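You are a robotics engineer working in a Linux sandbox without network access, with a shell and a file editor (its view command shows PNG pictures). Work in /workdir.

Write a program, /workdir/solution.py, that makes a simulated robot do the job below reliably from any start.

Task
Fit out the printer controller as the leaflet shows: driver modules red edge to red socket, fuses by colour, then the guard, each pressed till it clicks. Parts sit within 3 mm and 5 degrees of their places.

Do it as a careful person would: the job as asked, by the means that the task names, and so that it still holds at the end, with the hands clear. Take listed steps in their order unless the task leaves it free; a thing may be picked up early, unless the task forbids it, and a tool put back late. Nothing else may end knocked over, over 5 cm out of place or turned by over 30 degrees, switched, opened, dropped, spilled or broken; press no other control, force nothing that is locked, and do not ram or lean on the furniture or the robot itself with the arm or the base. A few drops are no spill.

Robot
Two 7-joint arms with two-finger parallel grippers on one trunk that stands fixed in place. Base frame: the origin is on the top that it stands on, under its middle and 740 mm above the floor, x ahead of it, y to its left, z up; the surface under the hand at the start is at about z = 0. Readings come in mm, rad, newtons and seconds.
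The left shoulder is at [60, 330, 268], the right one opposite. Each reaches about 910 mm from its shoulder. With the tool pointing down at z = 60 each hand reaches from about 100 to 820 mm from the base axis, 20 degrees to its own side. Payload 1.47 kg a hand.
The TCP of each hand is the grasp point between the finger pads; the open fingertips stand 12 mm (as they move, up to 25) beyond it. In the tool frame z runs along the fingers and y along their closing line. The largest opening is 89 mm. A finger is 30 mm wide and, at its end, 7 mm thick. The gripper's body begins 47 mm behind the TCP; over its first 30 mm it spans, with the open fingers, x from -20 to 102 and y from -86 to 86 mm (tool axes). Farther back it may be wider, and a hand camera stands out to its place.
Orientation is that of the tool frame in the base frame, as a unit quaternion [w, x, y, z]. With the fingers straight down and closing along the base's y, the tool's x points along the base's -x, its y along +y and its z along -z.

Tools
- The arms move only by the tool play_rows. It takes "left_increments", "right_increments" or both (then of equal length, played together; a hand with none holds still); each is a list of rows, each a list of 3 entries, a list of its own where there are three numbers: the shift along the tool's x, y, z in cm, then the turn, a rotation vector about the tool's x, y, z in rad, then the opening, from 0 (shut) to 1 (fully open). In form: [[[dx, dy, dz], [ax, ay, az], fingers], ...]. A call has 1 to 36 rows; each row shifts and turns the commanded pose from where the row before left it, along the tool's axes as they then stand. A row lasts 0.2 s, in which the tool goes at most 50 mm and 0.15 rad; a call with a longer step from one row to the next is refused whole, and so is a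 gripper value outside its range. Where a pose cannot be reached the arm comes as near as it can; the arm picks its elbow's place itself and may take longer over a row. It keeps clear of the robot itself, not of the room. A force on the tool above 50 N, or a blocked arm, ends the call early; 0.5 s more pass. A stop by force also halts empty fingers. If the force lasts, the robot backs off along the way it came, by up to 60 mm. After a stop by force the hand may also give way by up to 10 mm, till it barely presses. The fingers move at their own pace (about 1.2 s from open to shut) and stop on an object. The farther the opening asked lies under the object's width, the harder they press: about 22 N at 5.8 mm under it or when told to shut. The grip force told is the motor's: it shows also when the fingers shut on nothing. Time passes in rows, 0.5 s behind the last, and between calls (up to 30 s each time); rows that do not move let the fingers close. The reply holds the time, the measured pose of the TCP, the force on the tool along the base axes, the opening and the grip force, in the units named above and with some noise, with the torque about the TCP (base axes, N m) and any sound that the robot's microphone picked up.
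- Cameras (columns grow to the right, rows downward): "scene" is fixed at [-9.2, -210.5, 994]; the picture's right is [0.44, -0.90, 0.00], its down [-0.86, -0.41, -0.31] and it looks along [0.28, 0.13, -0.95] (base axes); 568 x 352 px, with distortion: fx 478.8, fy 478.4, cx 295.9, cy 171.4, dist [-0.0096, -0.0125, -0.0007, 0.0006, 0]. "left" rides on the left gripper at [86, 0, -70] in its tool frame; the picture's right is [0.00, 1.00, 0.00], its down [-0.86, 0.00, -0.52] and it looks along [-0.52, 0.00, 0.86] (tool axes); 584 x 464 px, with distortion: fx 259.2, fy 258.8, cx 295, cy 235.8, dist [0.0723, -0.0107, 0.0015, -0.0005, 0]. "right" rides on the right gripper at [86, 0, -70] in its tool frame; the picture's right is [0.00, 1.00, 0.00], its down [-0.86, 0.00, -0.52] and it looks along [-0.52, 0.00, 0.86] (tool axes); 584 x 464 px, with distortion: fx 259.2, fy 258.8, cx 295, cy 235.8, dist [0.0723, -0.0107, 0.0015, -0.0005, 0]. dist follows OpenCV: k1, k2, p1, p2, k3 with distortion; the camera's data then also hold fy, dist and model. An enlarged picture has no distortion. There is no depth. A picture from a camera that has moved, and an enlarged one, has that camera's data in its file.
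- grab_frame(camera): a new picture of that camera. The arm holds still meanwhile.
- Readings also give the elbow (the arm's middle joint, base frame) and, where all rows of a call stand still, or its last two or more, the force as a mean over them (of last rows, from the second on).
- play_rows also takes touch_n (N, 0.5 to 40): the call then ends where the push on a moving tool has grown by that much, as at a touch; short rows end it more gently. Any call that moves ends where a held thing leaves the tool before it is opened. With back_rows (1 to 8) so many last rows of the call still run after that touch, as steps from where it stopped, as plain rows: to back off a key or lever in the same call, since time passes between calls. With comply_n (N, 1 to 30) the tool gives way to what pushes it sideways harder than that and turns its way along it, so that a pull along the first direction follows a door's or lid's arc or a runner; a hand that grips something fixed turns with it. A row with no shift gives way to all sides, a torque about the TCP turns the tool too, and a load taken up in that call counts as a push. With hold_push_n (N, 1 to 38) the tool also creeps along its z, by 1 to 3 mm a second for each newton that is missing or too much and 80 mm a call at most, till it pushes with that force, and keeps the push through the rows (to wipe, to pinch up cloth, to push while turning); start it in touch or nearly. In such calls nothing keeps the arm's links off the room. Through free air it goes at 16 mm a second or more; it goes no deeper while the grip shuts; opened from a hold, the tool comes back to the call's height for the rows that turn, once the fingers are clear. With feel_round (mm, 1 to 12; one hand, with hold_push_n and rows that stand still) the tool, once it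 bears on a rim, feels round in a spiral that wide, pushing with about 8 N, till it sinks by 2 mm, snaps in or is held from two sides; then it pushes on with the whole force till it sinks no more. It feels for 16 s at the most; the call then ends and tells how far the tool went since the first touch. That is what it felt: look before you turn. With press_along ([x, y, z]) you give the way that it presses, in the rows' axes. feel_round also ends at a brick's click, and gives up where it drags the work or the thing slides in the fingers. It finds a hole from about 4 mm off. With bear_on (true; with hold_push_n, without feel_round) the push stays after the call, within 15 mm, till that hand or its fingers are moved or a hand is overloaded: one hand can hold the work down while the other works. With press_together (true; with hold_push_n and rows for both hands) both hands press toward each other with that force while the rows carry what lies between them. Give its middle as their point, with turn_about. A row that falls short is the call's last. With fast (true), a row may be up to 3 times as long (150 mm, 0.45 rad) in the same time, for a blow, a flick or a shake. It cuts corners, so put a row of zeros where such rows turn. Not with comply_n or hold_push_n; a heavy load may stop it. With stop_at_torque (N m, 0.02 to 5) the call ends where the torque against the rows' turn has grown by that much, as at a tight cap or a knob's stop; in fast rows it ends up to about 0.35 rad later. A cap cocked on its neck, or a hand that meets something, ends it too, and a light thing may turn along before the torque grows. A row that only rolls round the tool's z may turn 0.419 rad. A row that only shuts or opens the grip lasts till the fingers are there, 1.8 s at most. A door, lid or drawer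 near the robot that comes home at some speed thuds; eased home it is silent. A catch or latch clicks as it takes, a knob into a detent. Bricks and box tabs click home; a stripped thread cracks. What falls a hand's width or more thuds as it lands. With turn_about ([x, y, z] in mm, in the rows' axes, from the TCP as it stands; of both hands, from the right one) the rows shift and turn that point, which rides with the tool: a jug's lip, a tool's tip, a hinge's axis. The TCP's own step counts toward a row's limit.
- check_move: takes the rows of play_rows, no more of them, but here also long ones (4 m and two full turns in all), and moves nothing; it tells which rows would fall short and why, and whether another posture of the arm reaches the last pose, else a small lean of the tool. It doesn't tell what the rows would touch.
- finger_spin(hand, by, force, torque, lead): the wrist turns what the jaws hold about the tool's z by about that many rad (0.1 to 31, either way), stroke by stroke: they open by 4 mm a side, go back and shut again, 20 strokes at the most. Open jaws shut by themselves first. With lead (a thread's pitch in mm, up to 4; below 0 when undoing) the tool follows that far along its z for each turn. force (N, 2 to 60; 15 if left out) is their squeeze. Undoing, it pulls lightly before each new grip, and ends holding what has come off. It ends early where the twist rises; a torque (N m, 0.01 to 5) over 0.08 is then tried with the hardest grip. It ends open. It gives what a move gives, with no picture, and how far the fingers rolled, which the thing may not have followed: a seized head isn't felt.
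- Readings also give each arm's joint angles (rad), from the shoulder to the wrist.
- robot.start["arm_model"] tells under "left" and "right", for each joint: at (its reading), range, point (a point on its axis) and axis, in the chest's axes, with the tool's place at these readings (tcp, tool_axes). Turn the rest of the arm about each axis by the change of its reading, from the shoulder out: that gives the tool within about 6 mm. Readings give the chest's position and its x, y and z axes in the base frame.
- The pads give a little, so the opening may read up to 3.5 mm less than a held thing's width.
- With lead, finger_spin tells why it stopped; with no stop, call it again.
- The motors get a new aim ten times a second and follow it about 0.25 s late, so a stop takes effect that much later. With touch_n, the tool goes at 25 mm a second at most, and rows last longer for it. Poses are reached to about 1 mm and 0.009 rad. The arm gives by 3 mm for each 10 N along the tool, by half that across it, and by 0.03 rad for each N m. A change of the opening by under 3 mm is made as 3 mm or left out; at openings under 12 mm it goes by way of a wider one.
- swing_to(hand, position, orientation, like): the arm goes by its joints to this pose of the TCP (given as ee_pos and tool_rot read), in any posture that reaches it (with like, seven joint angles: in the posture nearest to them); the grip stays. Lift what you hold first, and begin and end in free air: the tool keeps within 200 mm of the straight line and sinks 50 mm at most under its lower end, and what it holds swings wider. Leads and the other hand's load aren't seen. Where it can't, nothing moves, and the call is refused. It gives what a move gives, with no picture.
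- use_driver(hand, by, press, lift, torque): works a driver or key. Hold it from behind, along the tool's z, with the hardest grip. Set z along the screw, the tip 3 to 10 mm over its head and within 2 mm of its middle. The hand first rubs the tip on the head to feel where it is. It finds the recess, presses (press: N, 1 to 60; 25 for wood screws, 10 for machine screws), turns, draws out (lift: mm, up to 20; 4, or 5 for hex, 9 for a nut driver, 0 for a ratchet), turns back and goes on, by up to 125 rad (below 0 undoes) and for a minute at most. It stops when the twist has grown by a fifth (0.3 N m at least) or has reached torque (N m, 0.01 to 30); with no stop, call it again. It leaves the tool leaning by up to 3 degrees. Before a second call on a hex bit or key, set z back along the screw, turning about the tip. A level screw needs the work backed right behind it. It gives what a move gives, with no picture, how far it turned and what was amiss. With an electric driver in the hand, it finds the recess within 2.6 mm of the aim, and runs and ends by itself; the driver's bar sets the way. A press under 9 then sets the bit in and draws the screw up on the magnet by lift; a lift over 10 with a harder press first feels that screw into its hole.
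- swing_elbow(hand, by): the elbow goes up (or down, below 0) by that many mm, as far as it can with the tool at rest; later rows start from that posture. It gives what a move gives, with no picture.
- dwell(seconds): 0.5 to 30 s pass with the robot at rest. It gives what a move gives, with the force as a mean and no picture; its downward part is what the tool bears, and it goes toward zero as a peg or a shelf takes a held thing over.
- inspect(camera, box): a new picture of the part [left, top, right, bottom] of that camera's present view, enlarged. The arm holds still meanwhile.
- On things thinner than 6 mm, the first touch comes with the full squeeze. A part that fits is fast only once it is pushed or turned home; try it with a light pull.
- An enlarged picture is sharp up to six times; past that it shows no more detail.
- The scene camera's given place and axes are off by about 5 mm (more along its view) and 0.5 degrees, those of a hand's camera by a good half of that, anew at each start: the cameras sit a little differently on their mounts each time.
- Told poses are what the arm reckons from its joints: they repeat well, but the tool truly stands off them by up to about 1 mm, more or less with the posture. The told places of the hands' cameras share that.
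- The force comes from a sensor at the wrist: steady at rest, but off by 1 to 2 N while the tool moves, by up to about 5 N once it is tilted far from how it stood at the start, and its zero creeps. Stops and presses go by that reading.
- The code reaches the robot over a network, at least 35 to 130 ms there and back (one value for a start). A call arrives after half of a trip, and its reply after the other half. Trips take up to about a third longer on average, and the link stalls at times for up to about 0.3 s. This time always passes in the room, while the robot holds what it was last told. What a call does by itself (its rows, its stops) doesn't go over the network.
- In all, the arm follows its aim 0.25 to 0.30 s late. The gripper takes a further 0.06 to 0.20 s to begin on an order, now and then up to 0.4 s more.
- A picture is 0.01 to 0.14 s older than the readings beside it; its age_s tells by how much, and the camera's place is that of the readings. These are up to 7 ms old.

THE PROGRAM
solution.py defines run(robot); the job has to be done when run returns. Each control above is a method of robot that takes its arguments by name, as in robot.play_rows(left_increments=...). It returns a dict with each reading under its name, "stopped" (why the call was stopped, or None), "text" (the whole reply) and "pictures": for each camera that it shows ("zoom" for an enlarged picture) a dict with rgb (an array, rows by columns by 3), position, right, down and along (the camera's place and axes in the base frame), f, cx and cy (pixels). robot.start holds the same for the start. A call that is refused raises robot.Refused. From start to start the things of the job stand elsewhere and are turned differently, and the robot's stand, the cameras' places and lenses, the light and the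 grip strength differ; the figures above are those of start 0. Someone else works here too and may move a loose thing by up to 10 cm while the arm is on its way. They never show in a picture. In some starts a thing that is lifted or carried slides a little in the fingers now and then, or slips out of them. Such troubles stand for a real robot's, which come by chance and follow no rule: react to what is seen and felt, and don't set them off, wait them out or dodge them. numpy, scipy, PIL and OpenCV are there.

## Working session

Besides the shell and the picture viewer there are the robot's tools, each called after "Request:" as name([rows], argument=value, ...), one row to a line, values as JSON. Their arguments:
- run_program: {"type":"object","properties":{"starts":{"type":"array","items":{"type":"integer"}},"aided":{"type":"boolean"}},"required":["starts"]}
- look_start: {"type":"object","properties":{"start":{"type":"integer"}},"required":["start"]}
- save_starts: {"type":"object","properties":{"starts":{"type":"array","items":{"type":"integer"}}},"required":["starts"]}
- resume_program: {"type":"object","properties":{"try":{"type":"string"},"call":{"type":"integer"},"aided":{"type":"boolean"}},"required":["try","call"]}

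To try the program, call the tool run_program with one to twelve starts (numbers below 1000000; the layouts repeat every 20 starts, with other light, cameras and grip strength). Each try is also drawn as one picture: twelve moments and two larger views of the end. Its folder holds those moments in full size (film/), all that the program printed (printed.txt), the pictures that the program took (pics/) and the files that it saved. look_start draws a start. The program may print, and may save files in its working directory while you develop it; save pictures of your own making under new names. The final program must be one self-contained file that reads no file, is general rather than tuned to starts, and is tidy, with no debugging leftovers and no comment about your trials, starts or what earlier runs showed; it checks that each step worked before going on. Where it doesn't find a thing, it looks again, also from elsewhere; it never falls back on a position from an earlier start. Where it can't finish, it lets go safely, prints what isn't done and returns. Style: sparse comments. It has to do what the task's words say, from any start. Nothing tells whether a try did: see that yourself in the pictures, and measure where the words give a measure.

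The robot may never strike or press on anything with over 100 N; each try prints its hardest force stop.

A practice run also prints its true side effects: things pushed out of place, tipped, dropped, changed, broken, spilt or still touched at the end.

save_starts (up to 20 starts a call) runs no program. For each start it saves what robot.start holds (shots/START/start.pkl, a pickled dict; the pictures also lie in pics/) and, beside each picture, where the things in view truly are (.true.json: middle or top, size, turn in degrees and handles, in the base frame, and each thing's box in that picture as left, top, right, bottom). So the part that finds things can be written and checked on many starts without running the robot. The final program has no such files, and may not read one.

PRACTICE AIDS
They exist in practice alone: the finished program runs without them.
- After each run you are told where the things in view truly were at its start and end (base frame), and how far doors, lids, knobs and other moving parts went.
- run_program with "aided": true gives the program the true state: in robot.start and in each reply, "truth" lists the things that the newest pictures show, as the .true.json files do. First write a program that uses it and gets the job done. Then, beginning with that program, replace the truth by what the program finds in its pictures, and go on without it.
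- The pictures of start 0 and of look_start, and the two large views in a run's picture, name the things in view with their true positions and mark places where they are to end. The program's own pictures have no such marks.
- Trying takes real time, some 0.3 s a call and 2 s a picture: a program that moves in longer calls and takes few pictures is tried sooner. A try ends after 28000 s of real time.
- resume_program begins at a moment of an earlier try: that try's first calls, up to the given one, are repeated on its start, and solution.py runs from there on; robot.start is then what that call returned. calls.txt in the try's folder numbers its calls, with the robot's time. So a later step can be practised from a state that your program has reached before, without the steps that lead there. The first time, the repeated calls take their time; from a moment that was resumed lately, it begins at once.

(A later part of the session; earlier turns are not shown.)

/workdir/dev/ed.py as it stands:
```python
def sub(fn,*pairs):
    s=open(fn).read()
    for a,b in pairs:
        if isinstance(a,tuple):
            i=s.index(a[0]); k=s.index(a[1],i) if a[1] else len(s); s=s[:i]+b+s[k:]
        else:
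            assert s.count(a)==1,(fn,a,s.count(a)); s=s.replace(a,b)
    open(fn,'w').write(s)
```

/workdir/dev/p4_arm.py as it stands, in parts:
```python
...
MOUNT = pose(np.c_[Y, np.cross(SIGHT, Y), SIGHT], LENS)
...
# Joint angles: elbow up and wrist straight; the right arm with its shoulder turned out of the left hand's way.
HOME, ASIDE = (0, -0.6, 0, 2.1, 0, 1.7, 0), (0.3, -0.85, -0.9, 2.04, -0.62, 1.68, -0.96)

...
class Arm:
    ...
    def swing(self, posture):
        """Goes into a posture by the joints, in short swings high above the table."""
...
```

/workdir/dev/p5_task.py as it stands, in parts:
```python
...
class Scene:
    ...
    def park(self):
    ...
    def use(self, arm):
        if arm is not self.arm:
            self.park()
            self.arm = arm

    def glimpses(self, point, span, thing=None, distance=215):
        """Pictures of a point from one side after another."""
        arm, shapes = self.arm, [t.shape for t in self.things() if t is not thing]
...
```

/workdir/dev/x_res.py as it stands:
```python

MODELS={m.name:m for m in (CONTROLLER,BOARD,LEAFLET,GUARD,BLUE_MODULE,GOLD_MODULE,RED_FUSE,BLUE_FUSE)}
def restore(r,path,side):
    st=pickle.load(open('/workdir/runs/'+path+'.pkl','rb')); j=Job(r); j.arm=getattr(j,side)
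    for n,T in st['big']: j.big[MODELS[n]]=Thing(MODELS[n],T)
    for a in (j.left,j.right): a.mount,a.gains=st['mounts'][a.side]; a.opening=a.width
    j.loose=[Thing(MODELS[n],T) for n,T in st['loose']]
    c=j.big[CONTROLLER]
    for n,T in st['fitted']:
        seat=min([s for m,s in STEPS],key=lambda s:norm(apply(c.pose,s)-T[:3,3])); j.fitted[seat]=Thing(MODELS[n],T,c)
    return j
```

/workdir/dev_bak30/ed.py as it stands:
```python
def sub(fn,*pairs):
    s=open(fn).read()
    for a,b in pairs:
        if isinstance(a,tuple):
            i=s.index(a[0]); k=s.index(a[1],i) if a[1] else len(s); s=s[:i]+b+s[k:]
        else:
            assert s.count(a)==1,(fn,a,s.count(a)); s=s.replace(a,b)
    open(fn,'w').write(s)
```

View /workdir/runs/035_start70/film.png

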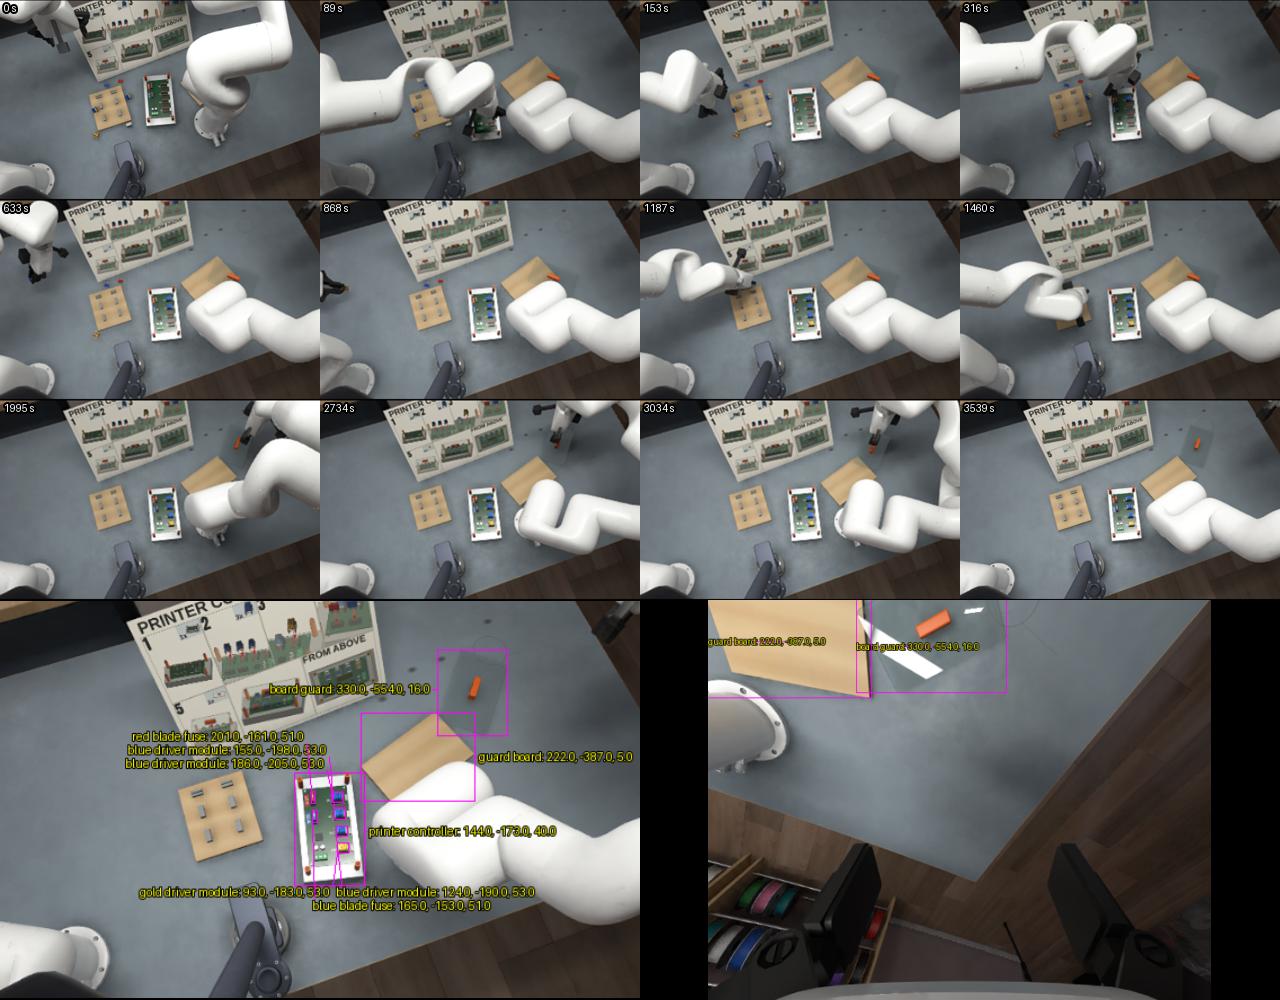

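```bash
cd /workdir/runs/035_start70; sed -n 545,765p log.txt | grep -v "check:" | cut -c1-210
```

```text
[403] r 0 {'hand': 'right', 'position': [298.4057825674022, -662.1747916440959, 338.58455349356734], 'like': [0.9, -1.16, -0.96, 1.87, -0.95, 1.97, -0.96], 'orientation': [-0.0012397894010976163, 0.911478831100
> use z#57
[405] l 25  t=1573.2 p=[259.1, 600.8, 340.2] w=88.9/0 F=[0.3, -0.1, -0.3] el=459 q=[0.5, -1.0, -0.8, 2.1, -0.7, 1.8, -0.8]  
< use 3s 
> take z#57
> survey z#57
[407] r 19  t=1577.7 p=[299.2, -189.8, 328.7] w=88.9/0 F=[-0.4, 0.1, 0.5] el=502 q=[1.3, -0.8, -0.5, 2.3, -0.3, 1.6, -0.6]  
   locate controller 0.74 222 [ 146. -174.   39.] zoom#58
[415] r 18  t=1585.4 p=[212.9, -476.2, 119.4] w=88.9/0 F=[-0.4, 0.2, 0.6] el=321 q=[0.3, -1.5, -1.0, 2.9, -1.0, 1.6, -0.7]  
[418] r 19  t=1589.9 p=[207.7, -517.2, 119.6] w=88.9/0 F=[-0.4, 0.3, 0.5] el=421 q=[0.0, -1.1, -1.0, 2.9, -0.9, 1.3, 0.9]  
   find orange guard 2 [ 188. -488.   15.] 0.53 637 tilt 2 zoom#64
[421] r 19  t=1595.9 p=[171.5, -501.0, 121.5] w=88.9/0 F=[-0.5, 0.3, 0.5] el=444 q=[-0.4, -1.1, -0.6, 3.0, -0.6, 1.2, 2.3]  
   find orange guard 3 [ 190. -486.   15.] 0.32 557 tilt 13 zoom#65
[424] r 27  t=1603.3 p=[220.7, -495.6, 121.0] w=88.9/0 F=[-0.5, 0.2, 0.6] el=371 q=[0.2, -1.3, -1.0, 2.9, -1.0, 1.4, 0.1]  
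   find orange guard 4 [ 190. -486.   15.] 0.30 634 tilt 7 zoom#66
[427] r 19  t=1609.8 p=[187.1, -516.9, 121.4] w=88.9/0 F=[-0.4, 0.4, 0.7] el=437 q=[-0.2, -1.1, -0.8, 2.9, -0.8, 1.2, 1.6]  
   find orange guard 5 [ 190. -486.   17.] 0.35 599 tilt 4 zoom#67
[430] r 35  t=1619.8 p=[196.3, -467.8, 121.1] w=88.9/0 F=[-0.3, 0.5, 0.7] el=259 q=[0.3, -1.7, -1.0, 3.0, -1.0, 1.8, -1.4]  
   find orange guard 6 [ 190. -486.   19.] 0.39 605 tilt 0 zoom#68
[433] r 36  t=1630.4 p=[190.1, -505.4, 121.6] w=88.9/0 F=[-0.7, 0.3, 0.6] el=464 q=[-0.3, -1.0, -0.7, 3.0, -0.6, 1.1, 2.3]  
[434] r 7  t=1632.4 p=[170.7, -485.8, 121.3] w=88.9/0 F=[-0.3, 0.3, 0.6] el=440 q=[-0.5, -1.1, -0.5, 3.1, -0.5, 1.2, 2.8]  
   find orange guard 7 [ 190. -486.   19.] 0.25 594 tilt 10 zoom#69
[437] r 33  t=1643.1 p=[259.8, -88.3, 328.6] w=88.9/0 F=[-0.3, 0.1, 0.6] el=538 q=[1.3, -0.6, -0.3, 2.3, -0.2, 1.5, 0.7]  
[446] r 20  t=1648.9 p=[289.9, -400.2, 329.1] w=88.9/0 F=[-0.3, 0.3, 0.4] el=311 q=[1.6, -1.6, -0.6, 2.3, -0.8, 2.3, -1.3]  
[456] r 19  t=1654.9 p=[215.0, -463.6, 123.3] w=88.9/0 F=[-0.2, 0.5, 0.4] el=250 q=[0.4, -1.7, -1.0, 2.9, -1.1, 1.8, -0.6]  
[459] r 19  t=1659.4 p=[210.8, -503.4, 123.0] w=88.9/0 F=[-0.4, 0.5, 0.7] el=340 q=[0.2, -1.4, -1.1, 2.9, -1.0, 1.5, 1.0]  
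   find orange guard 2 [ 196. -481.   17.] 0.61 607 tilt 1 zoom#86
[462] r 19  t=1665.1 p=[174.2, -490.9, 123.1] w=88.9/0 F=[-0.1, 0.2, 0.7] el=384 q=[-0.2, -1.3, -0.8, 3.0, -0.8, 1.4, 2.5]  
   find orange guard 3 [ 196. -481.   17.] 0.45 563 tilt 1 zoom#87
[465] r 27  t=1673.0 p=[222.9, -483.1, 123.3] w=88.9/0 F=[-0.1, 0.3, 0.4] el=294 q=[0.4, -1.6, -1.1, 2.9, -1.1, 1.7, 0.2]  
   find orange guard 4 [ 196. -481.   17.] 0.27 630 tilt 9 zoom#88
[468] r 19  t=1679.4 p=[190.1, -506.2, 123.1] w=88.9/0 F=[-0.1, 0.4, 0.5] el=366 q=[0.0, -1.3, -1.0, 2.9, -0.9, 1.5, 1.7]  
   find orange guard 5 [ 194. -481.   17.] 0.36 577 tilt 6 zoom#89
[471] r 35  t=1689.3 p=[196.3, -456.0, 123.2] w=88.9/0 F=[0.0, 0.1, 0.5] el=243 q=[0.3, -1.8, -1.0, 3.0, -1.0, 1.8, -1.4]  
   find orange guard 6 [ 196. -481.   19.] 0.31 587 tilt 2 zoom#90
[474] r 36  t=1699.9 p=[197.1, -500.2, 123.6] w=88.9/0 F=[-0.3, 0.6, 0.6] el=458 q=[-0.3, -1.0, -0.7, 3.0, -0.6, 1.1, 2.3]  
[475] r 7  t=1701.9 p=[172.5, -476.1, 123.5] w=88.9/0 F=[-0.1, 0.4, 0.6] el=427 q=[-0.5, -1.2, -0.5, 3.1, -0.5, 1.2, 2.8]  
   find orange guard 7 [ 196. -481.   19.] 0.25 596 tilt 11 zoom#91
[478] r 35  t=1713.6 p=[229.2, -443.2, 123.4] w=88.9/0 F=[-0.3, 0.4, 0.4] el=305 q=[0.4, -1.5, -1.0, 3.0, -1.0, 1.6, -0.7]  
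[481] r 19  t=1718.1 p=[231.0, -483.0, 123.4] w=88.9/0 F=[-0.3, 0.5, 0.5] el=407 q=[0.2, -1.2, -0.9, 2.9, -0.9, 1.3, 0.9]  
   find orange guard 2 [ 207. -468.   18.] 0.53 594 tilt 1 zoom#93
[484] r 19  t=1723.9 p=[192.4, -475.1, 123.2] w=88.9/0 F=[-0.3, 0.2, 0.3] el=432 q=[-0.3, -1.1, -0.6, 3.0, -0.6, 1.2, 2.3]  
   find orange guard 3 [ 207. -468.   18.] 0.24 314 tilt 10 zoom#94
[487] r 27  t=1731.4 p=[240.7, -462.4, 123.2] w=88.9/0 F=[-0.2, 0.1, 0.3] el=361 q=[0.4, -1.3, -1.0, 2.9, -1.0, 1.5, 0.1]  
   find orange guard 4 [ 207. -468.   18.] 0.31 554 tilt 2 zoom#95
[490] r 19  t=1737.9 p=[210.7, -489.3, 123.4] w=88.9/0 F=[-0.3, 0.5, 0.3] el=427 q=[-0.0, -1.1, -0.8, 3.0, -0.8, 1.2, 1.6]  
   find orange guard 5 [ 207. -468.   20.] 0.26 557 tilt 3 zoom#96
[493] r 35  t=1747.8 p=[211.2, -439.4, 123.5] w=88.9/0 F=[-0.4, 0.2, 0.5] el=247 q=[0.4, -1.7, -1.0, 3.0, -1.0, 1.8, -1.4]  
   find orange guard 6 [ 207. -468.   20.] 0.26 553 tilt 12 zoom#97
[496] r 36  t=1758.4 p=[217.5, -483.0, 123.3] w=88.9/0 F=[-0.1, 0.3, 0.8] el=464 q=[-0.2, -1.0, -0.7, 3.0, -0.6, 1.1, 2.3]  
[497] r 7  t=1760.4 p=[189.5, -462.0, 123.0] w=88.9/0 F=[-0.2, 0.4, 0.4] el=429 q=[-0.4, -1.2, -0.5, 3.1, -0.5, 1.2, 2.8]  
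   find orange guard 7 [ 207. -468.   20.] 0.27 582 tilt 12 zoom#98
[500] r 27  t=1770.3 p=[329.5, -519.4, 329.7] w=88.9/0 F=[-0.3, 0.4, 0.5] el=470 q=[0.7, -0.9, -0.8, 2.2, -0.6, 1.7, 0.7]  
[507] r 19  t=1776.2 p=[207.5, -457.5, 121.9] w=88.9/0 F=[-0.2, 0.3, 0.2] el=244 q=[0.4, -1.7, -1.0, 3.0, -1.1, 1.8, -0.6]  
[510] r 19  t=1780.8 p=[202.2, -498.2, 121.4] w=88.9/0 F=[-0.2, 0.4, 0.6] el=337 q=[0.2, -1.4, -1.0, 2.9, -1.0, 1.5, 1.0]  
   find orange guard 2 [ 195. -480.   15.] 0.57 615 tilt 1 zoom#105
[513] r 19  t=1786.5 p=[165.7, -485.9, 121.7] w=88.9/0 F=[-0.2, 0.0, 0.3] el=372 q=[-0.3, -1.3, -0.8, 3.0, -0.8, 1.4, 2.4]  
   find orange guard 3 [ 195. -480.   15.] 0.51 586 tilt 0 zoom#106
[516] r 27  t=1794.4 p=[215.0, -478.4, 121.5] w=88.9/0 F=[-0.3, 0.0, 0.3] el=293 q=[0.3, -1.6, -1.1, 2.9, -1.1, 1.7, 0.2]  
   find orange guard 4 [ 195. -480.   17.] 0.29 607 tilt 9 zoom#107
[519] r 19  t=1800.9 p=[181.7, -500.3, 121.9] w=88.9/0 F=[-0.2, 0.4, 0.4] el=362 q=[-0.0, -1.4, -0.9, 3.0, -0.9, 1.5, 1.7]  
   find orange guard 5 [ 193. -480.   17.] 0.46 586 tilt 0 zoom#108
< survey 198s 
> plan z#109
< plan 3s orange guard at [ 196. -478.   21.] tilt 0 -> seat axis 1 w 14.0 open 23.0 lean 0 twist -86 hold at [ 0.   0.  19.2] phi 0
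> pick z#109
[523] r 11  t=1808.8 p=[196.9, -478.6, 79.0] w=23.1/0 F=[-0.5, 0.4, 0.6] el=404 q=[-0.1, -1.2, -1.0, 3.1, -1.0, 1.2, 2.2]  
[524] r 5 {'touch_n': 5} t=1810.4 p=[196.6, -477.8, 65.6] w=23.1/0 F=[-0.2, 0.1, 0.3] el=411 q=[-0.1, -1.1, -1.1, 3.1, -1.1, 1.2, 2.2]  
   track orange guard 0.78 d=[-0.07  0.08 -0.01] 0.3deg zoom#109
[526] r 6 {'touch_n': 4} t=1812.2 p=[196.8, -478.3, 50.0] w=23.1/0 F=[-0.1, 0.2, 0.4] el=425 q=[-0.0, -1.1, -1.2, 3.1, -1.2, 1.1, 2.2]  
[527] r 6  t=1814.0 p=[196.9, -478.1, 51.0] w=23.1/0 F=[0.0, 0.2, 0.5] el=425 q=[-0.0, -1.1, -1.2, 3.1, -1.1, 1.1, 2.2]  
[528] r 6  t=1815.8 p=[196.0, -477.6, 50.3] w=23.1/0 F=[-0.5, 0.4, 0.7] el=422 q=[-0.0, -1.1, -1.2, 3.1, -1.2, 1.1, 2.2]  
[529] r 11 {'touch_n': 3.5} t=1818.6 p=[196.1, -477.9, 41.4] w=23.1/0 F=[-0.3, 0.3, 0.2] el=431 q=[-0.0, -1.0, -1.2, 3.1, -1.2, 1.1, 2.2]  
[530] r 4  t=1820.6 p=[196.1, -477.9, 41.5] w=14.1/25 F=[0.0, 0.3, 0.5] el=431 q=[-0.0, -1.0, -1.2, 3.1, -1.2, 1.1, 2.2]  
[531] r 7  t=1822.5 p=[196.1, -477.6, 66.7] w=14.1/24 F=[-0.1, 0.4, -0.7] el=410 q=[-0.1, -1.2, -1.1, 3.1, -1.1, 1.2, 2.2]  
[532] r 5  t=1824.1 p=[195.5, -477.6, 87.2] w=14.1/25 F=[0.0, 0.1, -0.5] el=398 q=[-0.1, -1.2, -1.0, 3.1, -1.0, 1.3, 2.2]  
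> check_held z#110
   track orange guard 0.45 d=[-0.06  0.43 -0.62] 4.0deg zoom#112
< check_held 2s G [-0.4  0.3 20. ] turned 3.9
< pick 14s 
< take 215s 
> deliver z#113
[538] r 23  t=1830.1 p=[144.9, -174.0, 133.6] w=14.1/25 F=[-0.3, 0.3, -0.5] el=407 q=[1.5, -1.2, -0.5, 3.1, -0.5, 1.3, 1.6]  
> insert z#113
> line_up z#113
> check_held z#116
   track orange guard 0.49 d=[-1.51 -0.79 -0.7 ] 1.1deg zoom#115
< check_held 0s G [-1.7  1.1 20.8] turned 4.4
   refit controller 0.59 d=[-0.81 -0.82 -1.23] 0.2deg zoom#115
[542] r 6 {'touch_n': 4} t=1833.7 p=[145.3, -174.0, 117.9] w=14.1/25 F=[-0.4, 0.3, -0.5] el=417 q=[1.4, -1.2, -0.6, 3.1, -0.5, 1.2, 1.6]  
[543] r 6  t=1835.4 p=[146.4, -173.9, 118.0] w=14.1/25 F=[-0.5, 0.3, -0.5] el=418 q=[1.4, -1.2, -0.6, 3.1, -0.5, 1.2, 1.6]  
[544] r 6  t=1837.2 p=[146.4, -173.8, 117.8] w=14.1/25 F=[-0.4, 0.4, -0.6] el=417 q=[1.4, -1.2, -0.6, 3.1, -0.5, 1.2, 1.6]  
[545] r 6  t=1839.0 p=[146.5, -173.4, 118.0] w=14.1/25 F=[-0.4, 0.4, -0.6] el=418 q=[1.4, -1.2, -0.6, 3.1, -0.5, 1.2, 1.6]  
> check_held z#119
   track orange guard 0.49 d=[-0.36 -0.71  0.09] 2.5deg zoom#118
< check_held 0s G [-1.9  0.8 20.7] turned 2.1
   refit controller 0.62 d=[ 0.48 -0.14 -0.22] 0.0deg zoom#118
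[549] r 3 {'touch_n': 4} t=1841.9 p=[145.9, -174.1, 117.8] w=14.1/25 F=[-0.2, 0.3, -0.4] el=421 q=[1.4, -1.2, -0.5, 3.1, -0.5, 1.2, 1.6]  
[550] r 6  t=1843.7 p=[146.0, -173.9, 117.8] w=14.1/25 F=[-0.1, 0.1, -0.6] el=422 q=[1.4, -1.2, -0.5, 3.1, -0.5, 1.2, 1.6]  
[551] r 6  t=1845.5 p=[145.7, -173.7, 117.8] w=14.1/25 F=[-0.5, 0.2, -0.7] el=420 q=[1.5, -1.2, -0.5, 3.1, -0.5, 1.2, 1.6]  
[552] r 6  t=1847.2 p=[145.5, -173.5, 118.0] w=14.1/25 F=[-0.5, 0.1, -0.4] el=421 q=[1.5, -1.2, -0.5, 3.1, -0.5, 1.2, 1.6]  
[553] r 6  t=1849.0 p=[145.6, -173.4, 117.9] w=14.1/25 F=[-0.3, 0.2, -0.6] el=422 q=[1.5, -1.2, -0.5, 3.1, -0.5, 1.2, 1.6]  
[554] r 6  t=1850.8 p=[146.4, -173.9, 117.8] w=14.1/25 F=[-0.2, 0.5, -0.4] el=422 q=[1.4, -1.2, -0.5, 3.1, -0.5, 1.2, 1.6]  
> check_held z#122
   track orange guard 0.50 d=[ 0.08 -0.93 -2.27] 1.6deg zoom#121
< check_held 0s G [-1.6  0.9 22.9] turned 3.5
   refit controller 0.68 d=[0.02 0.16 0.05] 0.1deg zoom#121
[558] r 3 {'touch_n': 4} t=1853.8 p=[145.6, -174.7, 120.6] w=14.1/25 F=[-0.2, 0.1, -0.3] el=422 q=[1.4, -1.2, -0.5, 3.1, -0.5, 1.2, 1.6]  
[559] r 6  t=1855.6 p=[146.0, -173.2, 120.2] w=14.1/25 F=[-0.4, 0.3, -0.3] el=424 q=[1.5, -1.2, -0.6, 3.1, -0.5, 1.2, 1.6]  
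[560] r 6  t=1857.3 p=[146.1, -173.3, 120.2] w=14.1/25 F=[-0.4, 0.1, -0.7] el=424 q=[1.5, -1.2, -0.6, 3.1, -0.5, 1.2, 1.6]  
[561] r 6  t=1859.1 p=[146.1, -173.1, 120.3] w=14.1/26 F=[-0.2, 0.3, -0.3] el=425 q=[1.5, -1.2, -0.6, 3.1, -0.5, 1.2, 1.6]  
[562] r 6  t=1860.9 p=[146.1, -173.2, 120.0] w=14.1/25 F=[-0.3, 0.1, -0.3] el=425 q=[1.4, -1.2, -0.5, 3.1, -0.5, 1.2, 1.6]  
[563] r 6  t=1862.7 p=[145.8, -173.5, 120.1] w=14.1/25 F=[0.0, 0.3, -0.4] el=423 q=[1.5, -1.2, -0.6, 3.1, -0.5, 1.2, 1.6]  
< line_up 35s miss [  0.8    0.54 -13.19] 0.2deg
   height 13.19
[564] r 17 {'touch_n': 3.5} t=1864.3 p=[146.9, -173.5, 118.1] w=14.1/26 F=[0.6, -0.2, -0.8] el=426 q=[1.5, -1.2, -0.6, 3.1, -0.5, 1.2, 1.6] stopped in row 5 (right hand): the force on the tool changed by as muc
   height 11.19
!!! TROUBLE in insert: the orange guard does not click home z#121
> recover z#122
[565] r 7  t=1866.2 p=[146.4, -172.7, 143.4] w=14.1/25 F=[-0.3, 0.1, -0.7] el=418 q=[1.5, -1.2, -0.5, 3.0, -0.4, 1.3, 1.6]  
[566] r 6  t=1868.0 p=[146.1, -173.7, 173.6] w=14.1/25 F=[-0.4, 0.2, -0.5] el=412 q=[1.5, -1.2, -0.5, 3.0, -0.4, 1.4, 1.6]  
> put_aside z#122
[568] r 23  t=1873.3 p=[331.0, -554.2, 139.1] w=14.1/25 F=[-0.1, 0.5, -0.2] el=362 q=[0.8, -1.3, -1.2, 2.5, -1.2, 1.5, 0.9]  
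[569] r 36 {'touch_n': 3.5} t=1881.0 p=[331.4, -554.4, 103.3] w=14.1/25 F=[-0.2, 0.4, -0.5] el=353 q=[0.8, -1.3, -1.4, 2.5, -1.2, 1.5, 0.9]  
[570] r 36 {'touch_n': 3.5} t=1888.8 p=[331.3, -553.9, 67.0] w=14.1/25 F=[-0.3, 0.4, -0.7] el=345 q=[0.8, -1.3, -1.5, 2.5, -1.3, 1.4, 0.9]  
[571] r 36 {'touch_n': 3.5} t=1894.6 p=[331.4, -553.9, 44.9] w=14.1/26 F=[-0.7, 0.3, 0.2] el=338 q=[0.8, -1.3, -1.5, 2.5, -1.4, 1.4, 0.9] stopped in row 26 (right hand): the force on the tool changed by as much
[572] r 4  t=1896.3 p=[331.4, -553.9, 44.9] w=23.1/0 F=[-0.5, 0.0, 0.4] el=338 q=[0.8, -1.3, -1.5, 2.5, -1.4, 1.4, 0.9]  
[573] r 7  t=1898.3 p=[331.2, -554.3, 69.5] w=23.1/0 F=[-0.2, 0.1, 0.2] el=347 q=[0.8, -1.3, -1.5, 2.5, -1.3, 1.4, 0.9]  
[575] r 11  t=1901.2 p=[331.1, -555.1, 400.5] w=88.9/0 F=[-0.3, 0.1, 0.3] el=459 q=[0.9, -1.0, -0.8, 1.9, -0.7, 2.0, 0.8]  
[576] r 0 {'hand': 'right', 'position': [313.22069820356546, -510.81490816692417, 432.96404311566977], 'like': [0.7567999999999999, -0.9128, -0.6536, 1.9056, -0.5768, 1.9176, 0.62], 'orientation': [0.0019098390
[577] r 0 {'hand': 'right', 'position': [306.1499951212094, -460.9468504845411, 447.1021012091691], 'like': [0.5676, -0.8346, -0.49019999999999997, 1.9542, -0.4326, 1.8632, 0.465], 'orientation': [0.01338574834
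[578] r 0 {'hand': 'right', 'position': [309.31283710140224, -411.50649127470666, 442.94800692702336], 'like': [0.37840000000000007, -0.7564, -0.3268, 2.0028, -0.2884, 1.8088, 0.31000000000000005], 'orientation
[579] r 0 {'hand': 'right', 'position': [320.2429562978192, -367.0316767860762, 422.6687875385432], 'like': [0.18920000000000003, -0.6781999999999999, -0.1634, 2.0514, -0.1442, 1.7544, 0.15500000000000003], 'or
[580] r 0 {'hand': 'right', 'position': [335.33369045635, -330.0252779354842, 389.91536798707915], 'like': [0.0, -0.6, 0.0, 2.1, 0.0, 1.7, 0.0], 'orientation': [9.561122184208401e-06, 0.9995702623877687, -1.904
[582] r 11  t=1909.1 p=[345.6, -532.5, 125.6] w=88.9/0 F=[-0.2, 0.3, 0.4] el=559 q=[0.1, -0.3, -0.7, 2.6, -0.3, 0.8, -1.4]  
[585] r 19  t=1913.7 p=[346.9, -572.5, 125.4] w=88.9/0 F=[-0.5, 0.4, 0.5] el=564 q=[-0.2, -0.2, -0.5, 2.5, -0.1, 0.8, 0.3]  
   find orange guard 2 [ 327. -552.   16.] 0.67 595 tilt 3 zoom#123
[588] r 19  t=1919.4 p=[308.7, -565.8, 124.9] w=88.9/0 F=[-0.4, 0.3, 0.5] el=563 q=[-0.5, -0.3, -0.3, 2.6, -0.1, 0.8, 1.9]  
   find orange guard 3 [ 327. -552.   18.] 0.46 581 tilt 2 zoom#124
[591] r 27  t=1927.2 p=[356.3, -550.9, 125.6] w=88.9/0 F=[-0.4, 0.3, 0.4] el=563 q=[-0.0, -0.2, -0.6, 2.6, -0.2, 0.8, -0.6]  
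   find orange guard 4 [ 327. -552.   18.] 0.36 612 tilt 2 zoom#125
[594] r 19  t=1933.7 p=[327.2, -577.4, 125.4] w=88.9/0 F=[-0.2, 0.4, 0.5] el=564 q=[-0.3, -0.2, -0.4, 2.6, -0.1, 0.8, 1.1]  
   find orange guard 5 [ 327. -552.   16.] 0.35 586 tilt 3 zoom#126
[597] r 35  t=1943.9 p=[326.6, -527.6, 125.1] w=88.9/0 F=[-0.2, 0.1, 0.3] el=541 q=[0.3, -0.5, -0.9, 2.7, -0.5, 0.9, -2.0]  
   find orange guard 6 [ 327. -552.   16.] 0.28 590 tilt 4 zoom#127
[600] r 36  t=1954.6 p=[308.0, -547.7, 124.9] w=88.9/0 F=[-0.3, 0.5, 0.3] el=562 q=[-0.5, -0.3, -0.2, 2.7, -0.1, 0.8, 2.0]  
[601] r 7  t=1956.6 p=[305.8, -551.1, 125.5] w=88.9/0 F=[-0.4, 0.4, 0.4] el=563 q=[-0.6, -0.3, -0.1, 2.7, -0.1, 0.8, 2.5]  
   find orange guard 7 [ 327. -552.   16.] 0.35 577 tilt 2 zoom#128
!!! TROUBLE in put_aside: the part is not where it was set down z#128
> recover z#129
[603] r 4  t=1961.4 p=[305.8, -551.1, 125.5] w=88.9/0 F=[-0.4, 0.5, 0.7] el=563 q=[-0.6, -0.3, -0.1, 2.7, -0.1, 0.8, 2.5]  
[604] r 7  t=1963.4 p=[305.9, -551.1, 150.3] w=88.9/0 F=[-0.5, 0.6, 0.1] el=560 q=[-0.6, -0.4, -0.1, 2.6, -0.1, 0.9, 2.5]  
[605] r 6  t=1965.2 p=[305.9, -550.8, 180.3] w=88.9/0 F=[-0.5, 0.1, 0.4] el=556 q=[-0.6, -0.4, -0.1, 2.6, -0.1, 1.0, 2.5]  
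< recover 4s 
> use z#129
< use 0s 
> take z#129
> survey z#129
[607] r 36  t=1973.0 p=[302.1, -226.1, 314.4] w=88.9/0 F=[-0.6, 0.3, 0.6] el=510 q=[0.8, -0.8, -0.3, 2.4, -0.2, 1.5, -0.4]  
[608] r 6  t=1974.8 p=[301.2, -190.8, 328.8] w=88.9/0 F=[-0.4, 0.3, 0.5] el=517 q=[1.0, -0.7, -0.3, 2.3, -0.2, 1.5, -0.8]  
   locate controller 0.71 222 [ 146. -173.   39.] zoom#130
[616] r 19  t=1982.8 p=[346.6, -543.3, 121.6] w=88.9/0 F=[-0.3, 0.3, 0.4] el=504 q=[0.7, -0.7, -1.3, 2.5, -0.8, 1.0, -1.0]  
[619] r 19  t=1987.4 p=[348.5, -583.3, 121.9] w=88.9/0 F=[-0.4, 0.5, 0.4] el=555 q=[0.4, -0.3, -1.2, 2.5, -0.4, 0.8, 0.5]  
   find orange guard 2 [ 330. -555.   12.] 0.66 593 tilt 3 zoom#136
[622] r 19  t=1993.3 p=[310.3, -576.3, 121.8] w=88.9/0 F=[-0.1, 0.4, 0.5] el=558 q=[0.0, -0.3, -0.8, 2.6, -0.3, 0.8, 2.1]  
   find orange guard 3 [ 330. -553.   16.] 0.45 619 tilt 2 zoom#137
[625] r 27  t=2001.2 p=[357.9, -561.5, 121.9] w=88.9/0 F=[-0.6, 0.3, 0.3] el=534 q=[0.6, -0.5, -1.3, 2.5, -0.6, 0.9, -0.3]  
   find orange guard 4 [ 330. -553.   16.] 0.38 623 tilt 2 zoom#138
[628] r 19  t=2007.6 p=[327.8, -587.9, 121.6] w=88.9/0 F=[-0.5, 0.6, 0.4] el=558 q=[0.2, -0.3, -1.0, 2.5, -0.3, 0.8, 1.2]  
   find orange guard 5 [ 332. -555.   16.] 0.42 590 tilt 3 zoom#139
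< survey 38s 
> plan z#140
< plan 3s orange guard at [ 332. -555.   18.] tilt 3 -> seat axis 1 w 14.0 open 23.0 lean 3 twist 0 hold at [ 0.   0.  19.2] phi 0
> pick z#140
[632] r 11  t=2015.5 p=[332.4, -555.2, 81.5] w=22.4/0 F=[-0.4, 0.4, 0.4] el=554 q=[0.5, -0.3, -1.3, 2.6, -0.4, 0.7, 0.3]  
[633] r 6 {'touch_n': 5} t=2017.3 p=[332.3, -555.2, 64.6] w=22.4/0 F=[-0.3, 0.4, 0.4] el=558 q=[0.6, -0.2, -1.4, 2.6, -0.3, 0.6, 0.2]  
   track orange guard 0.76 d=[-0.21 -0.16  0.07] 0.7deg zoom#140
[635] r 6 {'touch_n': 4} t=2019.3 p=[332.3, -556.4, 49.7] w=22.4/0 F=[-0.4, 0.1, 0.6] el=559 q=[1.0, -0.1, -1.7, 2.6, -0.2, 0.6, 0.1]  
[636] r 6  t=2021.1 p=[332.0, -555.9, 50.2] w=22.4/0 F=[-0.5, 0.5, 0.4] el=559 q=[0.9, -0.1, -1.6, 2.6, -0.2, 0.6, 0.2]  
[637] r 15 {'touch_n': 3.5} t=2024.7 p=[331.6, -555.2, 38.1] w=22.4/0 F=[-0.1, 0.4, 1.0] el=554 q=[1.1, -0.2, -1.9, 2.6, -0.3, 0.6, 0.3]  
[638] r 4  t=2026.5 p=[331.5, -555.3, 38.1] w=14.1/27 F=[-0.5, 0.3, 0.4] el=554 q=[1.1, -0.2, -1.9, 2.6, -0.3, 0.6, 0.3]  
[639] r 7  t=2028.4 p=[332.2, -555.8, 63.2] w=14.1/27 F=[-0.4, 0.5, -0.4] el=559 q=[0.7, -0.2, -1.4, 2.6, -0.3, 0.6, 0.2]  
[640] r 5  t=2030.0 p=[332.3, -555.3, 83.7] w=14.1/28 F=[-0.6, 0.4, -0.4] el=555 q=[0.5, -0.3, -1.2, 2.6, -0.4, 0.7, 0.3]  
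> check_held z#141
   track orange guard 0.32 d=[ 0.07  0.05 -0.03] 0.4deg zoom#143
!!! TROUBLE in check_held: the orange guard does not lie in the fingers as it should z#143
> recover z#144
[644] r 7  t=2032.7 p=[332.4, -555.3, 108.0] w=14.1/28 F=[-0.2, 0.5, -0.6] el=551 q=[0.4, -0.4, -1.1, 2.6, -0.4, 0.8, 0.3]  
[645] r 6  t=2034.5 p=[331.9, -555.2, 138.2] w=14.1/28 F=[-0.2, 0.6, -0.6] el=545 q=[0.4, -0.4, -1.0, 2.5, -0.5, 1.0, 0.4]  
> put_aside z#144
[647] r 11  t=2037.3 p=[329.3, -555.5, 139.9] w=14.1/27 F=[-0.1, 0.4, -0.6] el=540 q=[0.3, -0.5, -1.0, 2.6, -0.5, 0.9, 0.4]  
[648] r 36 {'touch_n': 3.5} t=2045.1 p=[329.6, -555.4, 104.2] w=14.1/28 F=[-0.3, 0.4, -0.5] el=548 q=[0.4, -0.4, -1.1, 2.6, -0.5, 0.8, 0.4]  
[649] r 36 {'touch_n': 3.5} t=2052.9 p=[329.2, -555.3, 68.0] w=14.1/28 F=[-0.1, 0.6, -0.2] el=556 q=[0.5, -0.2, -1.3, 2.7, -0.4, 0.6, 0.3]  
[650] r 36 {'touch_n': 3.5} t=2059.3 p=[329.7, -555.3, 42.1] w=14.1/28 F=[-0.2, 0.9, 0.5] el=559 q=[0.9, -0.1, -1.6, 2.7, -0.2, 0.5, 0.2] stopped in row 29 (right hand): the force on the tool changed by as much
[651] r 3  t=2060.5 p=[329.7, -555.4, 42.1] w=14.1/28 F=[-0.2, 0.7, 0.3] el=559 q=[0.9, -0.1, -1.6, 2.7, -0.2, 0.5, 0.2]  
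[652] r 3  t=2061.7 p=[329.6, -555.4, 42.1] w=14.1/28 F=[-0.3, 0.5, 0.5] el=559 q=[0.9, -0.1, -1.6, 2.7, -0.2, 0.5, 0.2]  
[653] r 3  t=2062.8 p=[329.5, -555.4, 43.0] w=14.1/28 F=[-0.3, 0.6, -0.5] el=559 q=[0.9, -0.1, -1.6, 2.7, -0.2, 0.5, 0.2]  
[654] r 4  t=2064.6 p=[329.5, -555.4, 43.0] w=23.1/0 F=[-0.2, 0.7, 0.5] el=559 q=[0.9, -0.1, -1.6, 2.7, -0.2, 0.5, 0.2]  
[655] r 7  t=2066.6 p=[329.5, -555.7, 67.9] w=23.1/0 F=[-0.4, 0.7, 0.6] el=556 q=[0.5, -0.2, -1.3, 2.7, -0.4, 0.6, 0.3]  
[657] r 19  t=2071.0 p=[343.7, -535.1, 123.4] w=88.9/0 F=[-0.5, 0.5, 0.4] el=508 q=[0.6, -0.7, -1.2, 2.6, -0.8, 1.0, -1.0]  
[660] r 19  t=2075.6 p=[345.4, -575.2, 123.5] w=88.9/0 F=[-0.5, 0.4, 0.4] el=554 q=[0.4, -0.3, -1.1, 2.5, -0.4, 0.8, 0.5]  
   find orange guard 2 [ 326. -553.   14.] 0.58 612 tilt 3 zoom#145
[663] r 19  t=2081.4 p=[307.0, -568.4, 123.5] w=88.9/0 F=[-0.2, 0.3, 0.5] el=558 q=[-0.1, -0.3, -0.7, 2.6, -0.3, 0.8, 2.1]  
   find orange guard 3 [ 328. -553.   16.] 0.46 612 tilt 2 zoom#146
[666] r 27  t=2089.4 p=[354.1, -553.5, 123.7] w=88.9/0 F=[-0.3, 0.4, 0.6] el=538 q=[0.6, -0.5, -1.2, 2.5, -0.6, 0.9, -0.3]  
   find orange guard 4 [ 326. -553.   16.] 0.37 622 tilt 2 zoom#147
[669] r 19  t=2095.9 p=[324.6, -580.8, 123.5] w=88.9/0 F=[-0.2, 0.6, 0.5] el=558 q=[0.1, -0.3, -0.9, 2.6, -0.3, 0.8, 1.2]  
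   find orange guard 5 [ 326. -553.   16.] 0.39 599 tilt 4 zoom#148
[672] r 35  t=2106.2 p=[324.6, -530.9, 123.6] w=88.9/0 F=[-0.7, 0.5, 0.6] el=459 q=[0.6, -0.9, -1.2, 2.6, -0.9, 1.2, -1.7]  
   find orange guard 6 [ 326. -553.   16.] 0.34 591 tilt 4 zoom#149
[675] r 36  t=2117.1 p=[306.4, -549.8, 123.3] w=88.9/0 F=[-0.2, 0.5, 0.6] el=556 q=[-0.1, -0.4, -0.6, 2.7, -0.3, 0.8, 2.1]  
[676] r 7  t=2119.1 p=[304.0, -552.8, 123.2] w=88.9/0 F=[-0.3, 0.5, 0.7] el=559 q=[-0.2, -0.4, -0.5, 2.7, -0.2, 0.8, 2.7]  
   find orange guard 7 [ 328. -553.   16.] 0.33 594 tilt 3 zoom#150
!!! TROUBLE in put_aside: the part is not where it was set down z#150
> recover z#151
[678] r 4  t=2124.0 p=[304.0, -552.8, 123.2] w=88.9/0 F=[-0.5, 0.3, 0.4] el=559 q=[-0.2, -0.4, -0.5, 2.7, -0.2, 0.8, 2.7]  
[679] r 7  t=2126.0 p=[303.8, -553.5, 148.4] w=88.9/0 F=[-0.4, 0.4, 0.4] el=555 q=[-0.2, -0.4, -0.5, 2.6, -0.3, 0.9, 2.7]  
[680] r 6  t=2127.8 p=[303.9, -553.4, 178.4] w=88.9/0 F=[-0.4, 0.3, 0.4] el=551 q=[-0.2, -0.5, -0.5, 2.6, -0.2, 1.0, 2.7]  
< recover 4s 
> use z#151
< use 0s 
```

```bash
cd /workdir/dev; cat > /tmp/e.py <<'E'
from ed import sub
sub('p4_arm.py',("(0.3, -0.85, -0.9, 2.04, -0.62, 1.68, -0.96)","(0.9, -1.16, -0.96, 1.87, -0.95, 1.97, -0.96)"))
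sub('p5_task.py',("""            self.park()
            self.arm = arm
""","""            self.park()
            self.arm = arm
            if arm is self.right:
                arm.swing(HOME)
"""))
sub('x_res.py',("a.opening=a.width\n","a.opening=a.width; a.mount=MOUNT if np.allclose(a.mount,MOUNT) else a.mount\n"))
E
PYTHONPATH=. python3 /tmp/e.py; grep -n " 15[67][0-9]\.[0-9] s" ../runs/035_start70/calls.txt; ls ../runs/035_start70/*.pkl | grep -v zoom | tr '\n' ' '; sed -n 536,546p ../runs/035_start70/log.txt | cut -c1-150
```

```text
1123:1123 1562.3 s play_rows
1124:1124 1562.3 s inspect
1125:1125 1563.9 s swing_to
1126:1126 1564.8 s swing_to
1127:1127 1565.8 s swing_to
1128:1128 1566.7 s swing_to
1129:1129 1567.6 s swing_to
1130:1130 1567.7 s check_move
1131:1131 1573.2 s play_rows
1132:1132 1573.3 s check_move
1133:1133 1577.7 s play_rows
1134:1134 1577.7 s inspect
1135:1135 1577.8 s inspect
../runs/035_start70/plan0.pkl ../runs/035_start70/plan109.pkl ../runs/035_start70/plan13.pkl ../runs/035_start70/plan140.pkl ../runs/035_start70/plan164.pkl ../runs/035_start70/plan19.pkl ../runs/035_start70/plan195.pkl ../runs/035_start70/plan27.pkl ../runs/035_start70/plan29.pkl ../runs/035_start70/plan328.pkl ../runs/035_start70/plan34.pkl ../runs/035_start70/plan392.pkl ../runs/035_start70/plan414.pkl ../runs/035_start70/plan44.pkl ../runs/035_start70/plan50.pkl ../runs/035_start70/plan6.pkl ../runs/035_start70/trouble122.pkl ../runs/035_start70/trouble129.pkl ../runs/035_start70/trouble144.pkl ../runs/035_start70/trouble151.pkl ../runs/035_start70/trouble177.pkl ../runs/035_start70/trouble184.pkl ../runs/035_start70/trouble202.pkl ../runs/035_start70/trouble209.pkl ../runs/035_start70/trouble21.pkl ../runs/035_start70/trouble262.pkl ../runs/035_start70/trouble316.pkl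 ../runs/035_start70/trouble332.pkl ../runs/035_start70/trouble36.pkl ../runs/035_start70/trouble380.pkl ../runs/035_start70/trouble396.pkl ../runs/035_start70/trouble421.pkl ../runs/035_start70/trouble487.pkl [397] l 19  t=1562.3 p=[186.4, -138.9, 168.6] w=88.9/0 F=[0.6, 0.0, -0.3] el=552 q=[0.6, 0.2, 0.7, 2.1, -0.1, 0.9, 2.0]  
   refit controller 0.72 d=[ 0.09 -0.62  0.13] 0.1deg zoom#56
   track blue fuse 0.90 d=[-0.01 -0.16 -0.04] 0.6deg zoom#56
< is_home 6s True off [ 0.    0.1  -0.04] tilt 0.6
< secure 6s 
[399] r 0 {'hand': 'right', 'position': [238.158454715213, -655.4063449059229, 348.27294477222034], 'like': [0.39680000000000004, -0.8927999999999999,
[400] r 0 {'hand': 'right', 'position': [250.3554336121931, -656.7275661003572, 351.34083202827344], 'like': [0.5226, -0.9596, -0.921, 1.9744000000000
[401] r 0 {'hand': 'right', 'position': [264.189969510389, -658.7911163074116, 350.8277419792956], 'like': [0.6484, -1.0264, -0.9339999999999999, 1.93
[402] r 0 {'hand': 'right', 'position': [280.12156668308546, -660.8894433195425, 346.59739986601465], 'like': [0.7742, -1.0932, -0.947, 1.9048, -0.879
[403] r 0 {'hand': 'right', 'position': [298.4057825674022, -662.1747916440959, 338.58455349356734], 'like': [0.9, -1.16, -0.96, 1.87, -0.95, 1.97, -0
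> use z#57
```

```bash
cd /workdir/runs; for s in 76 73 72 62 63 66 69 74 75 67 79; do echo "== $s"; cut -c1-170 034_start$s/printed.txt; done; grep -n -B14 "TROUBLE" 034_start76/log.txt | grep -v check: | grep -B14 "changed by" | cut -c1-200 | tail -32
```

```text
== 76
trying again: the left arm was stopped: stopped in row 7 (left hand): the force on the tool changed by as much as was asked; the commanded pose now lies on the row's line
All parts and the guard are home.
1940s real, 1447s sim, 172 pictures
== 73
trying again: the controller is no longer where it was
trying again: the left arm was stopped: stopped in row 9 (left hand): the arm was blocked (arm near the other arm); the commanded pose is now the measured one
All parts and the guard are home.
2249s real, 1600s sim, 186 pictures
== 72
trying again: the blue module is no longer where it was
trying again: the controller does not look the same from all sides
All parts and the guard are home.
2086s real, 1598s sim, 177 pictures
== 62
trying again: the gold module is no longer where it was
All parts and the guard are home.
1879s real, 1398s sim, 162 pictures
== 63
trying again: the blue module is no longer where it was
trying again: the part is not where it was set down
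All parts and the guard are home.
1936s real, 1483s sim, 177 pictures
== 66
All parts and the guard are home.
2089s real, 1587s sim, 165 pictures
== 69
All parts and the guard are home.
1812s real, 1306s sim, 149 pictures
== 74
trying again: the blue module does not lie in the fingers as it should
trying again: the left arm was stopped: stopped in row 6 (left hand): the held thing left the tool; the commanded pose is now the measured one
trying again: the left arm was stopped: stopped in row 11 (left hand): the held thing left the tool; the commanded pose is now the measured one
trying again: the red fuse is no longer where it was
trying again: the blue fuse is no longer where it was
All parts and the guard are home.
2317s real, 1701s sim, 210 pictures
== 75
trying again: the part is not where it was set down
All parts and the guard are home.
2032s real, 1412s sim, 163 pictures
== 67
trying again: the red fuse is no longer where it was
trying again: the red fuse is no longer where it was
All parts and the guard are home.
2182s real, 1620s sim, 189 pictures
== 79
trying again: the blue module is no longer where it was
All parts and the guard are home.
2150s real, 1538s sim, 169 pictures
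459-> check_held z#66
460-   track gold module 0.85 d=[ 0.03 -0.02 -0.03] 0.7deg zoom#66
461-< check_held 1s G [-0.2  0.4 21.9] turned 0.0
462-< pick 16s 
463-< take 17s 
464-> deliver z#67
465-[353] l 27  t=643.9 p=[228.1, -104.1, 107.2] w=14.8/24 F=[0.2, 0.2, -0.2] el=548 q=[0.8, 0.2, 0.4, 2.2, 0.0, 0.8, -1.8]  
466-> insert z#67
467-> line_up z#67
468-> check_held z#68
469-   track gold module 0.90 d=[-0.03  0.   -0.03] 0.6deg zoom#67
470-< check_held 0s G [-0.2  0.4 21.9] turned 0.0
471-   refit controller 0.86 d=[ 0.12 -0.03 -0.06] 0.1deg zoom#67
472-[355] l 7 {'touch_n': 4} t=646.1 p=[227.9, -104.3, 88.4] w=14.8/24 F=[-0.3, 0.2, 0.3] el=543 q=[0.8, 0.2, 0.4, 2.2, 0.0, 0.7, -1.8] stopped in row 7 (left hand): the force on the tool changed by a
473:!!! TROUBLE in line_up: the left arm was stopped: stopped in row 7 (left hand): the force on the tool changed by as much as was asked; the commanded pose now lies on the row's line, as far along a
```

```bash
cd /workdir/runs; grep -n -B10 -A12 "TROUBLE.*other arm" 034_start73/log.txt | cut -c1-300 | head -40; echo; grep -n -B16 "TROUBLE in calibrate" 034_start72/log.txt | cut -c1-170
```

```text
980-[712] l 3  t=1272.1 p=[143.3, -162.9, 76.2] w=5.2/26 F=[-0.8, 1.5, 3.0] el=521 q=[0.8, 0.4, 0.6, 2.1, -0.2, 0.8, 1.1]  
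981-[713] l 3  t=1273.3 p=[143.3, -162.9, 76.2] w=5.2/26 F=[-0.6, 0.1, 0.7] el=521 q=[0.8, 0.4, 0.6, 2.1, -0.2, 0.8, 1.1]  
982-[714] l 4  t=1275.1 p=[143.3, -162.9, 76.1] w=14.0/0 F=[-0.4, 0.2, 0.4] el=521 q=[0.8, 0.4, 0.6, 2.1, -0.2, 0.8, 1.1]  
983-[715] l 7  t=1277.0 p=[143.2, -163.1, 101.3] w=14.0/0 F=[-0.2, 0.2, 0.5] el=528 q=[0.8, 0.4, 0.6, 2.0, -0.2, 0.9, 1.0]  
984-< insert 72s 
985-< deliver 83s 
986-> secure z#132
987-> is_home z#132
988-[716] check: ['row 6, 7, 8, 9, 10 (row 6: the arm would meet the other arm; short by 6.0 mm and 0.227 rad; another posture of the arm reaches the last pose)']
989-[718] l 11  t=1279.5 p=[147.0, -182.2, 156.1] w=88.8/0 F=[-0.5, 0.2, 0.3] el=535 q=[0.8, 0.3, 0.7, 1.9, -0.2, 1.0, 0.5] stopped in row 9 (left hand): the arm was blocked (arm near the other arm); the commanded pose is now the measured one {'stops so far': 1}
990:!!! TROUBLE in is_home: the left arm was stopped: stopped in row 9 (left hand): the arm was blocked (arm near the other arm); the commanded pose is now the measured one z#131
991-> recover z#132
992-[719] l 4  t=1280.9 p=[147.0, -181.9, 155.7] w=88.8/0 F=[-0.5, 0.0, 0.2] el=535 q=[0.8, 0.3, 0.7, 1.9, -0.2, 1.0, 0.5]  {'stops so far': 1}
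993-[720] l 13 {'touch_n': 4} t=1284.0 p=[172.0, -138.3, 170.7] w=88.8/0 F=[-0.4, 0.0, 0.0] el=552 q=[0.6, 0.1, 0.7, 2.1, -0.1, 1.0, 0.3]  {'stops so far': 1}
994-[722] l 19  t=1288.5 p=[269.7, 1.1, 330.5] w=88.8/0 F=[-0.6, 0.0, 0.2] el=562 q=[0.6, -0.3, 0.3, 2.1, 0.1, 1.4, -2.2]  {'stops so far': 1}
995-   locate controller 0.65 94 [ 198. -163.   39.] zoom#133
996-   locate leaflet 0.91 64 [ 426. -190.    0.] zoom#133
997-   locate board 0.84 126 [291.  15.   9.] zoom#133
998-< recover 20s 
999-> use z#134
1000-< use 0s 
1001-> secure z#134
1002-> is_home z#134

1031-< is_home 12s True off [ 0.12  0.   -0.23] tilt 0.8
1032-< secure 12s 
1033-> use z#137
1034-[748] l 27  t=1390.3 p=[259.5, 600.3, 337.7] w=89.0/0 F=[0.6, 0.0, 0.3] el=523 q=[0.0, -0.7, -0.7, 2.2, -0.4, 1.5, -1.2]  
1035-< use 6s 
1036-> calibrate z#137
1037-[750] r 19  t=1394.9 p=[300.0, -189.1, 330.2] w=89.0/0 F=[-0.5, -0.5, 0.0] el=526 q=[0.7, -0.7, -0.1, 2.3, -0.1, 1.5, -0.9]  
1038-   locate controller 0.57 23 [ 268. -106.   39.] zoom#138
1039-[754] r 11  t=1400.8 p=[248.9, -90.3, 153.6] w=89.0/0 F=[-0.2, -0.7, 0.4] el=552 q=[1.0, -0.5, -0.1, 2.7, -0.1, 0.9, -1.5]  
1040-[757] r 19  t=1405.7 p=[289.4, -89.6, 153.7] w=89.0/0 F=[-0.6, -0.6, 0.2] el=560 q=[0.7, -0.4, 0.1, 2.6, 0.1, 0.9, 0.1]  
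1041-[760] r 19  t=1410.5 p=[280.5, -128.0, 153.9] w=89.0/0 F=[-0.3, -0.6, 0.1] el=545 q=[0.4, -0.5, 0.4, 2.7, 0.2, 0.9, 1.6]  
1042-[763] r 27  t=1417.0 p=[268.2, -80.6, 153.8] w=89.0/0 F=[-0.4, -1.0, 0.1] el=558 q=[0.9, -0.4, -0.0, 2.7, -0.0, 0.9, -0.7]  
1043-[766] r 19  t=1421.9 p=[293.7, -111.1, 153.5] w=89.0/0 F=[-0.3, -0.8, 0.4] el=556 q=[0.6, -0.4, 0.2, 2.7, 0.1, 0.9, 0.9]  
1044-[769] r 35  t=1429.9 p=[243.7, -108.3, 153.8] w=89.0/0 F=[-0.4, -0.6, 0.4] el=539 q=[1.2, -0.6, -0.4, 2.8, -0.2, 0.9, -2.2]  
1045-[772] r 36  t=1438.2 p=[262.3, -127.7, 153.5] w=89.0/0 F=[-0.5, -0.6, 0.4] el=536 q=[0.3, -0.6, 0.4, 2.8, 0.3, 1.0, 1.6]  
1046-[773] r 7  t=1440.2 p=[265.2, -129.9, 154.1] w=89.0/0 F=[-0.5, -0.5, 0.3] el=529 q=[0.2, -0.6, 0.6, 2.8, 0.4, 1.0, 2.2]  
1047:!!! TROUBLE in calibrate: the controller does not look the same from all sides z#145
```

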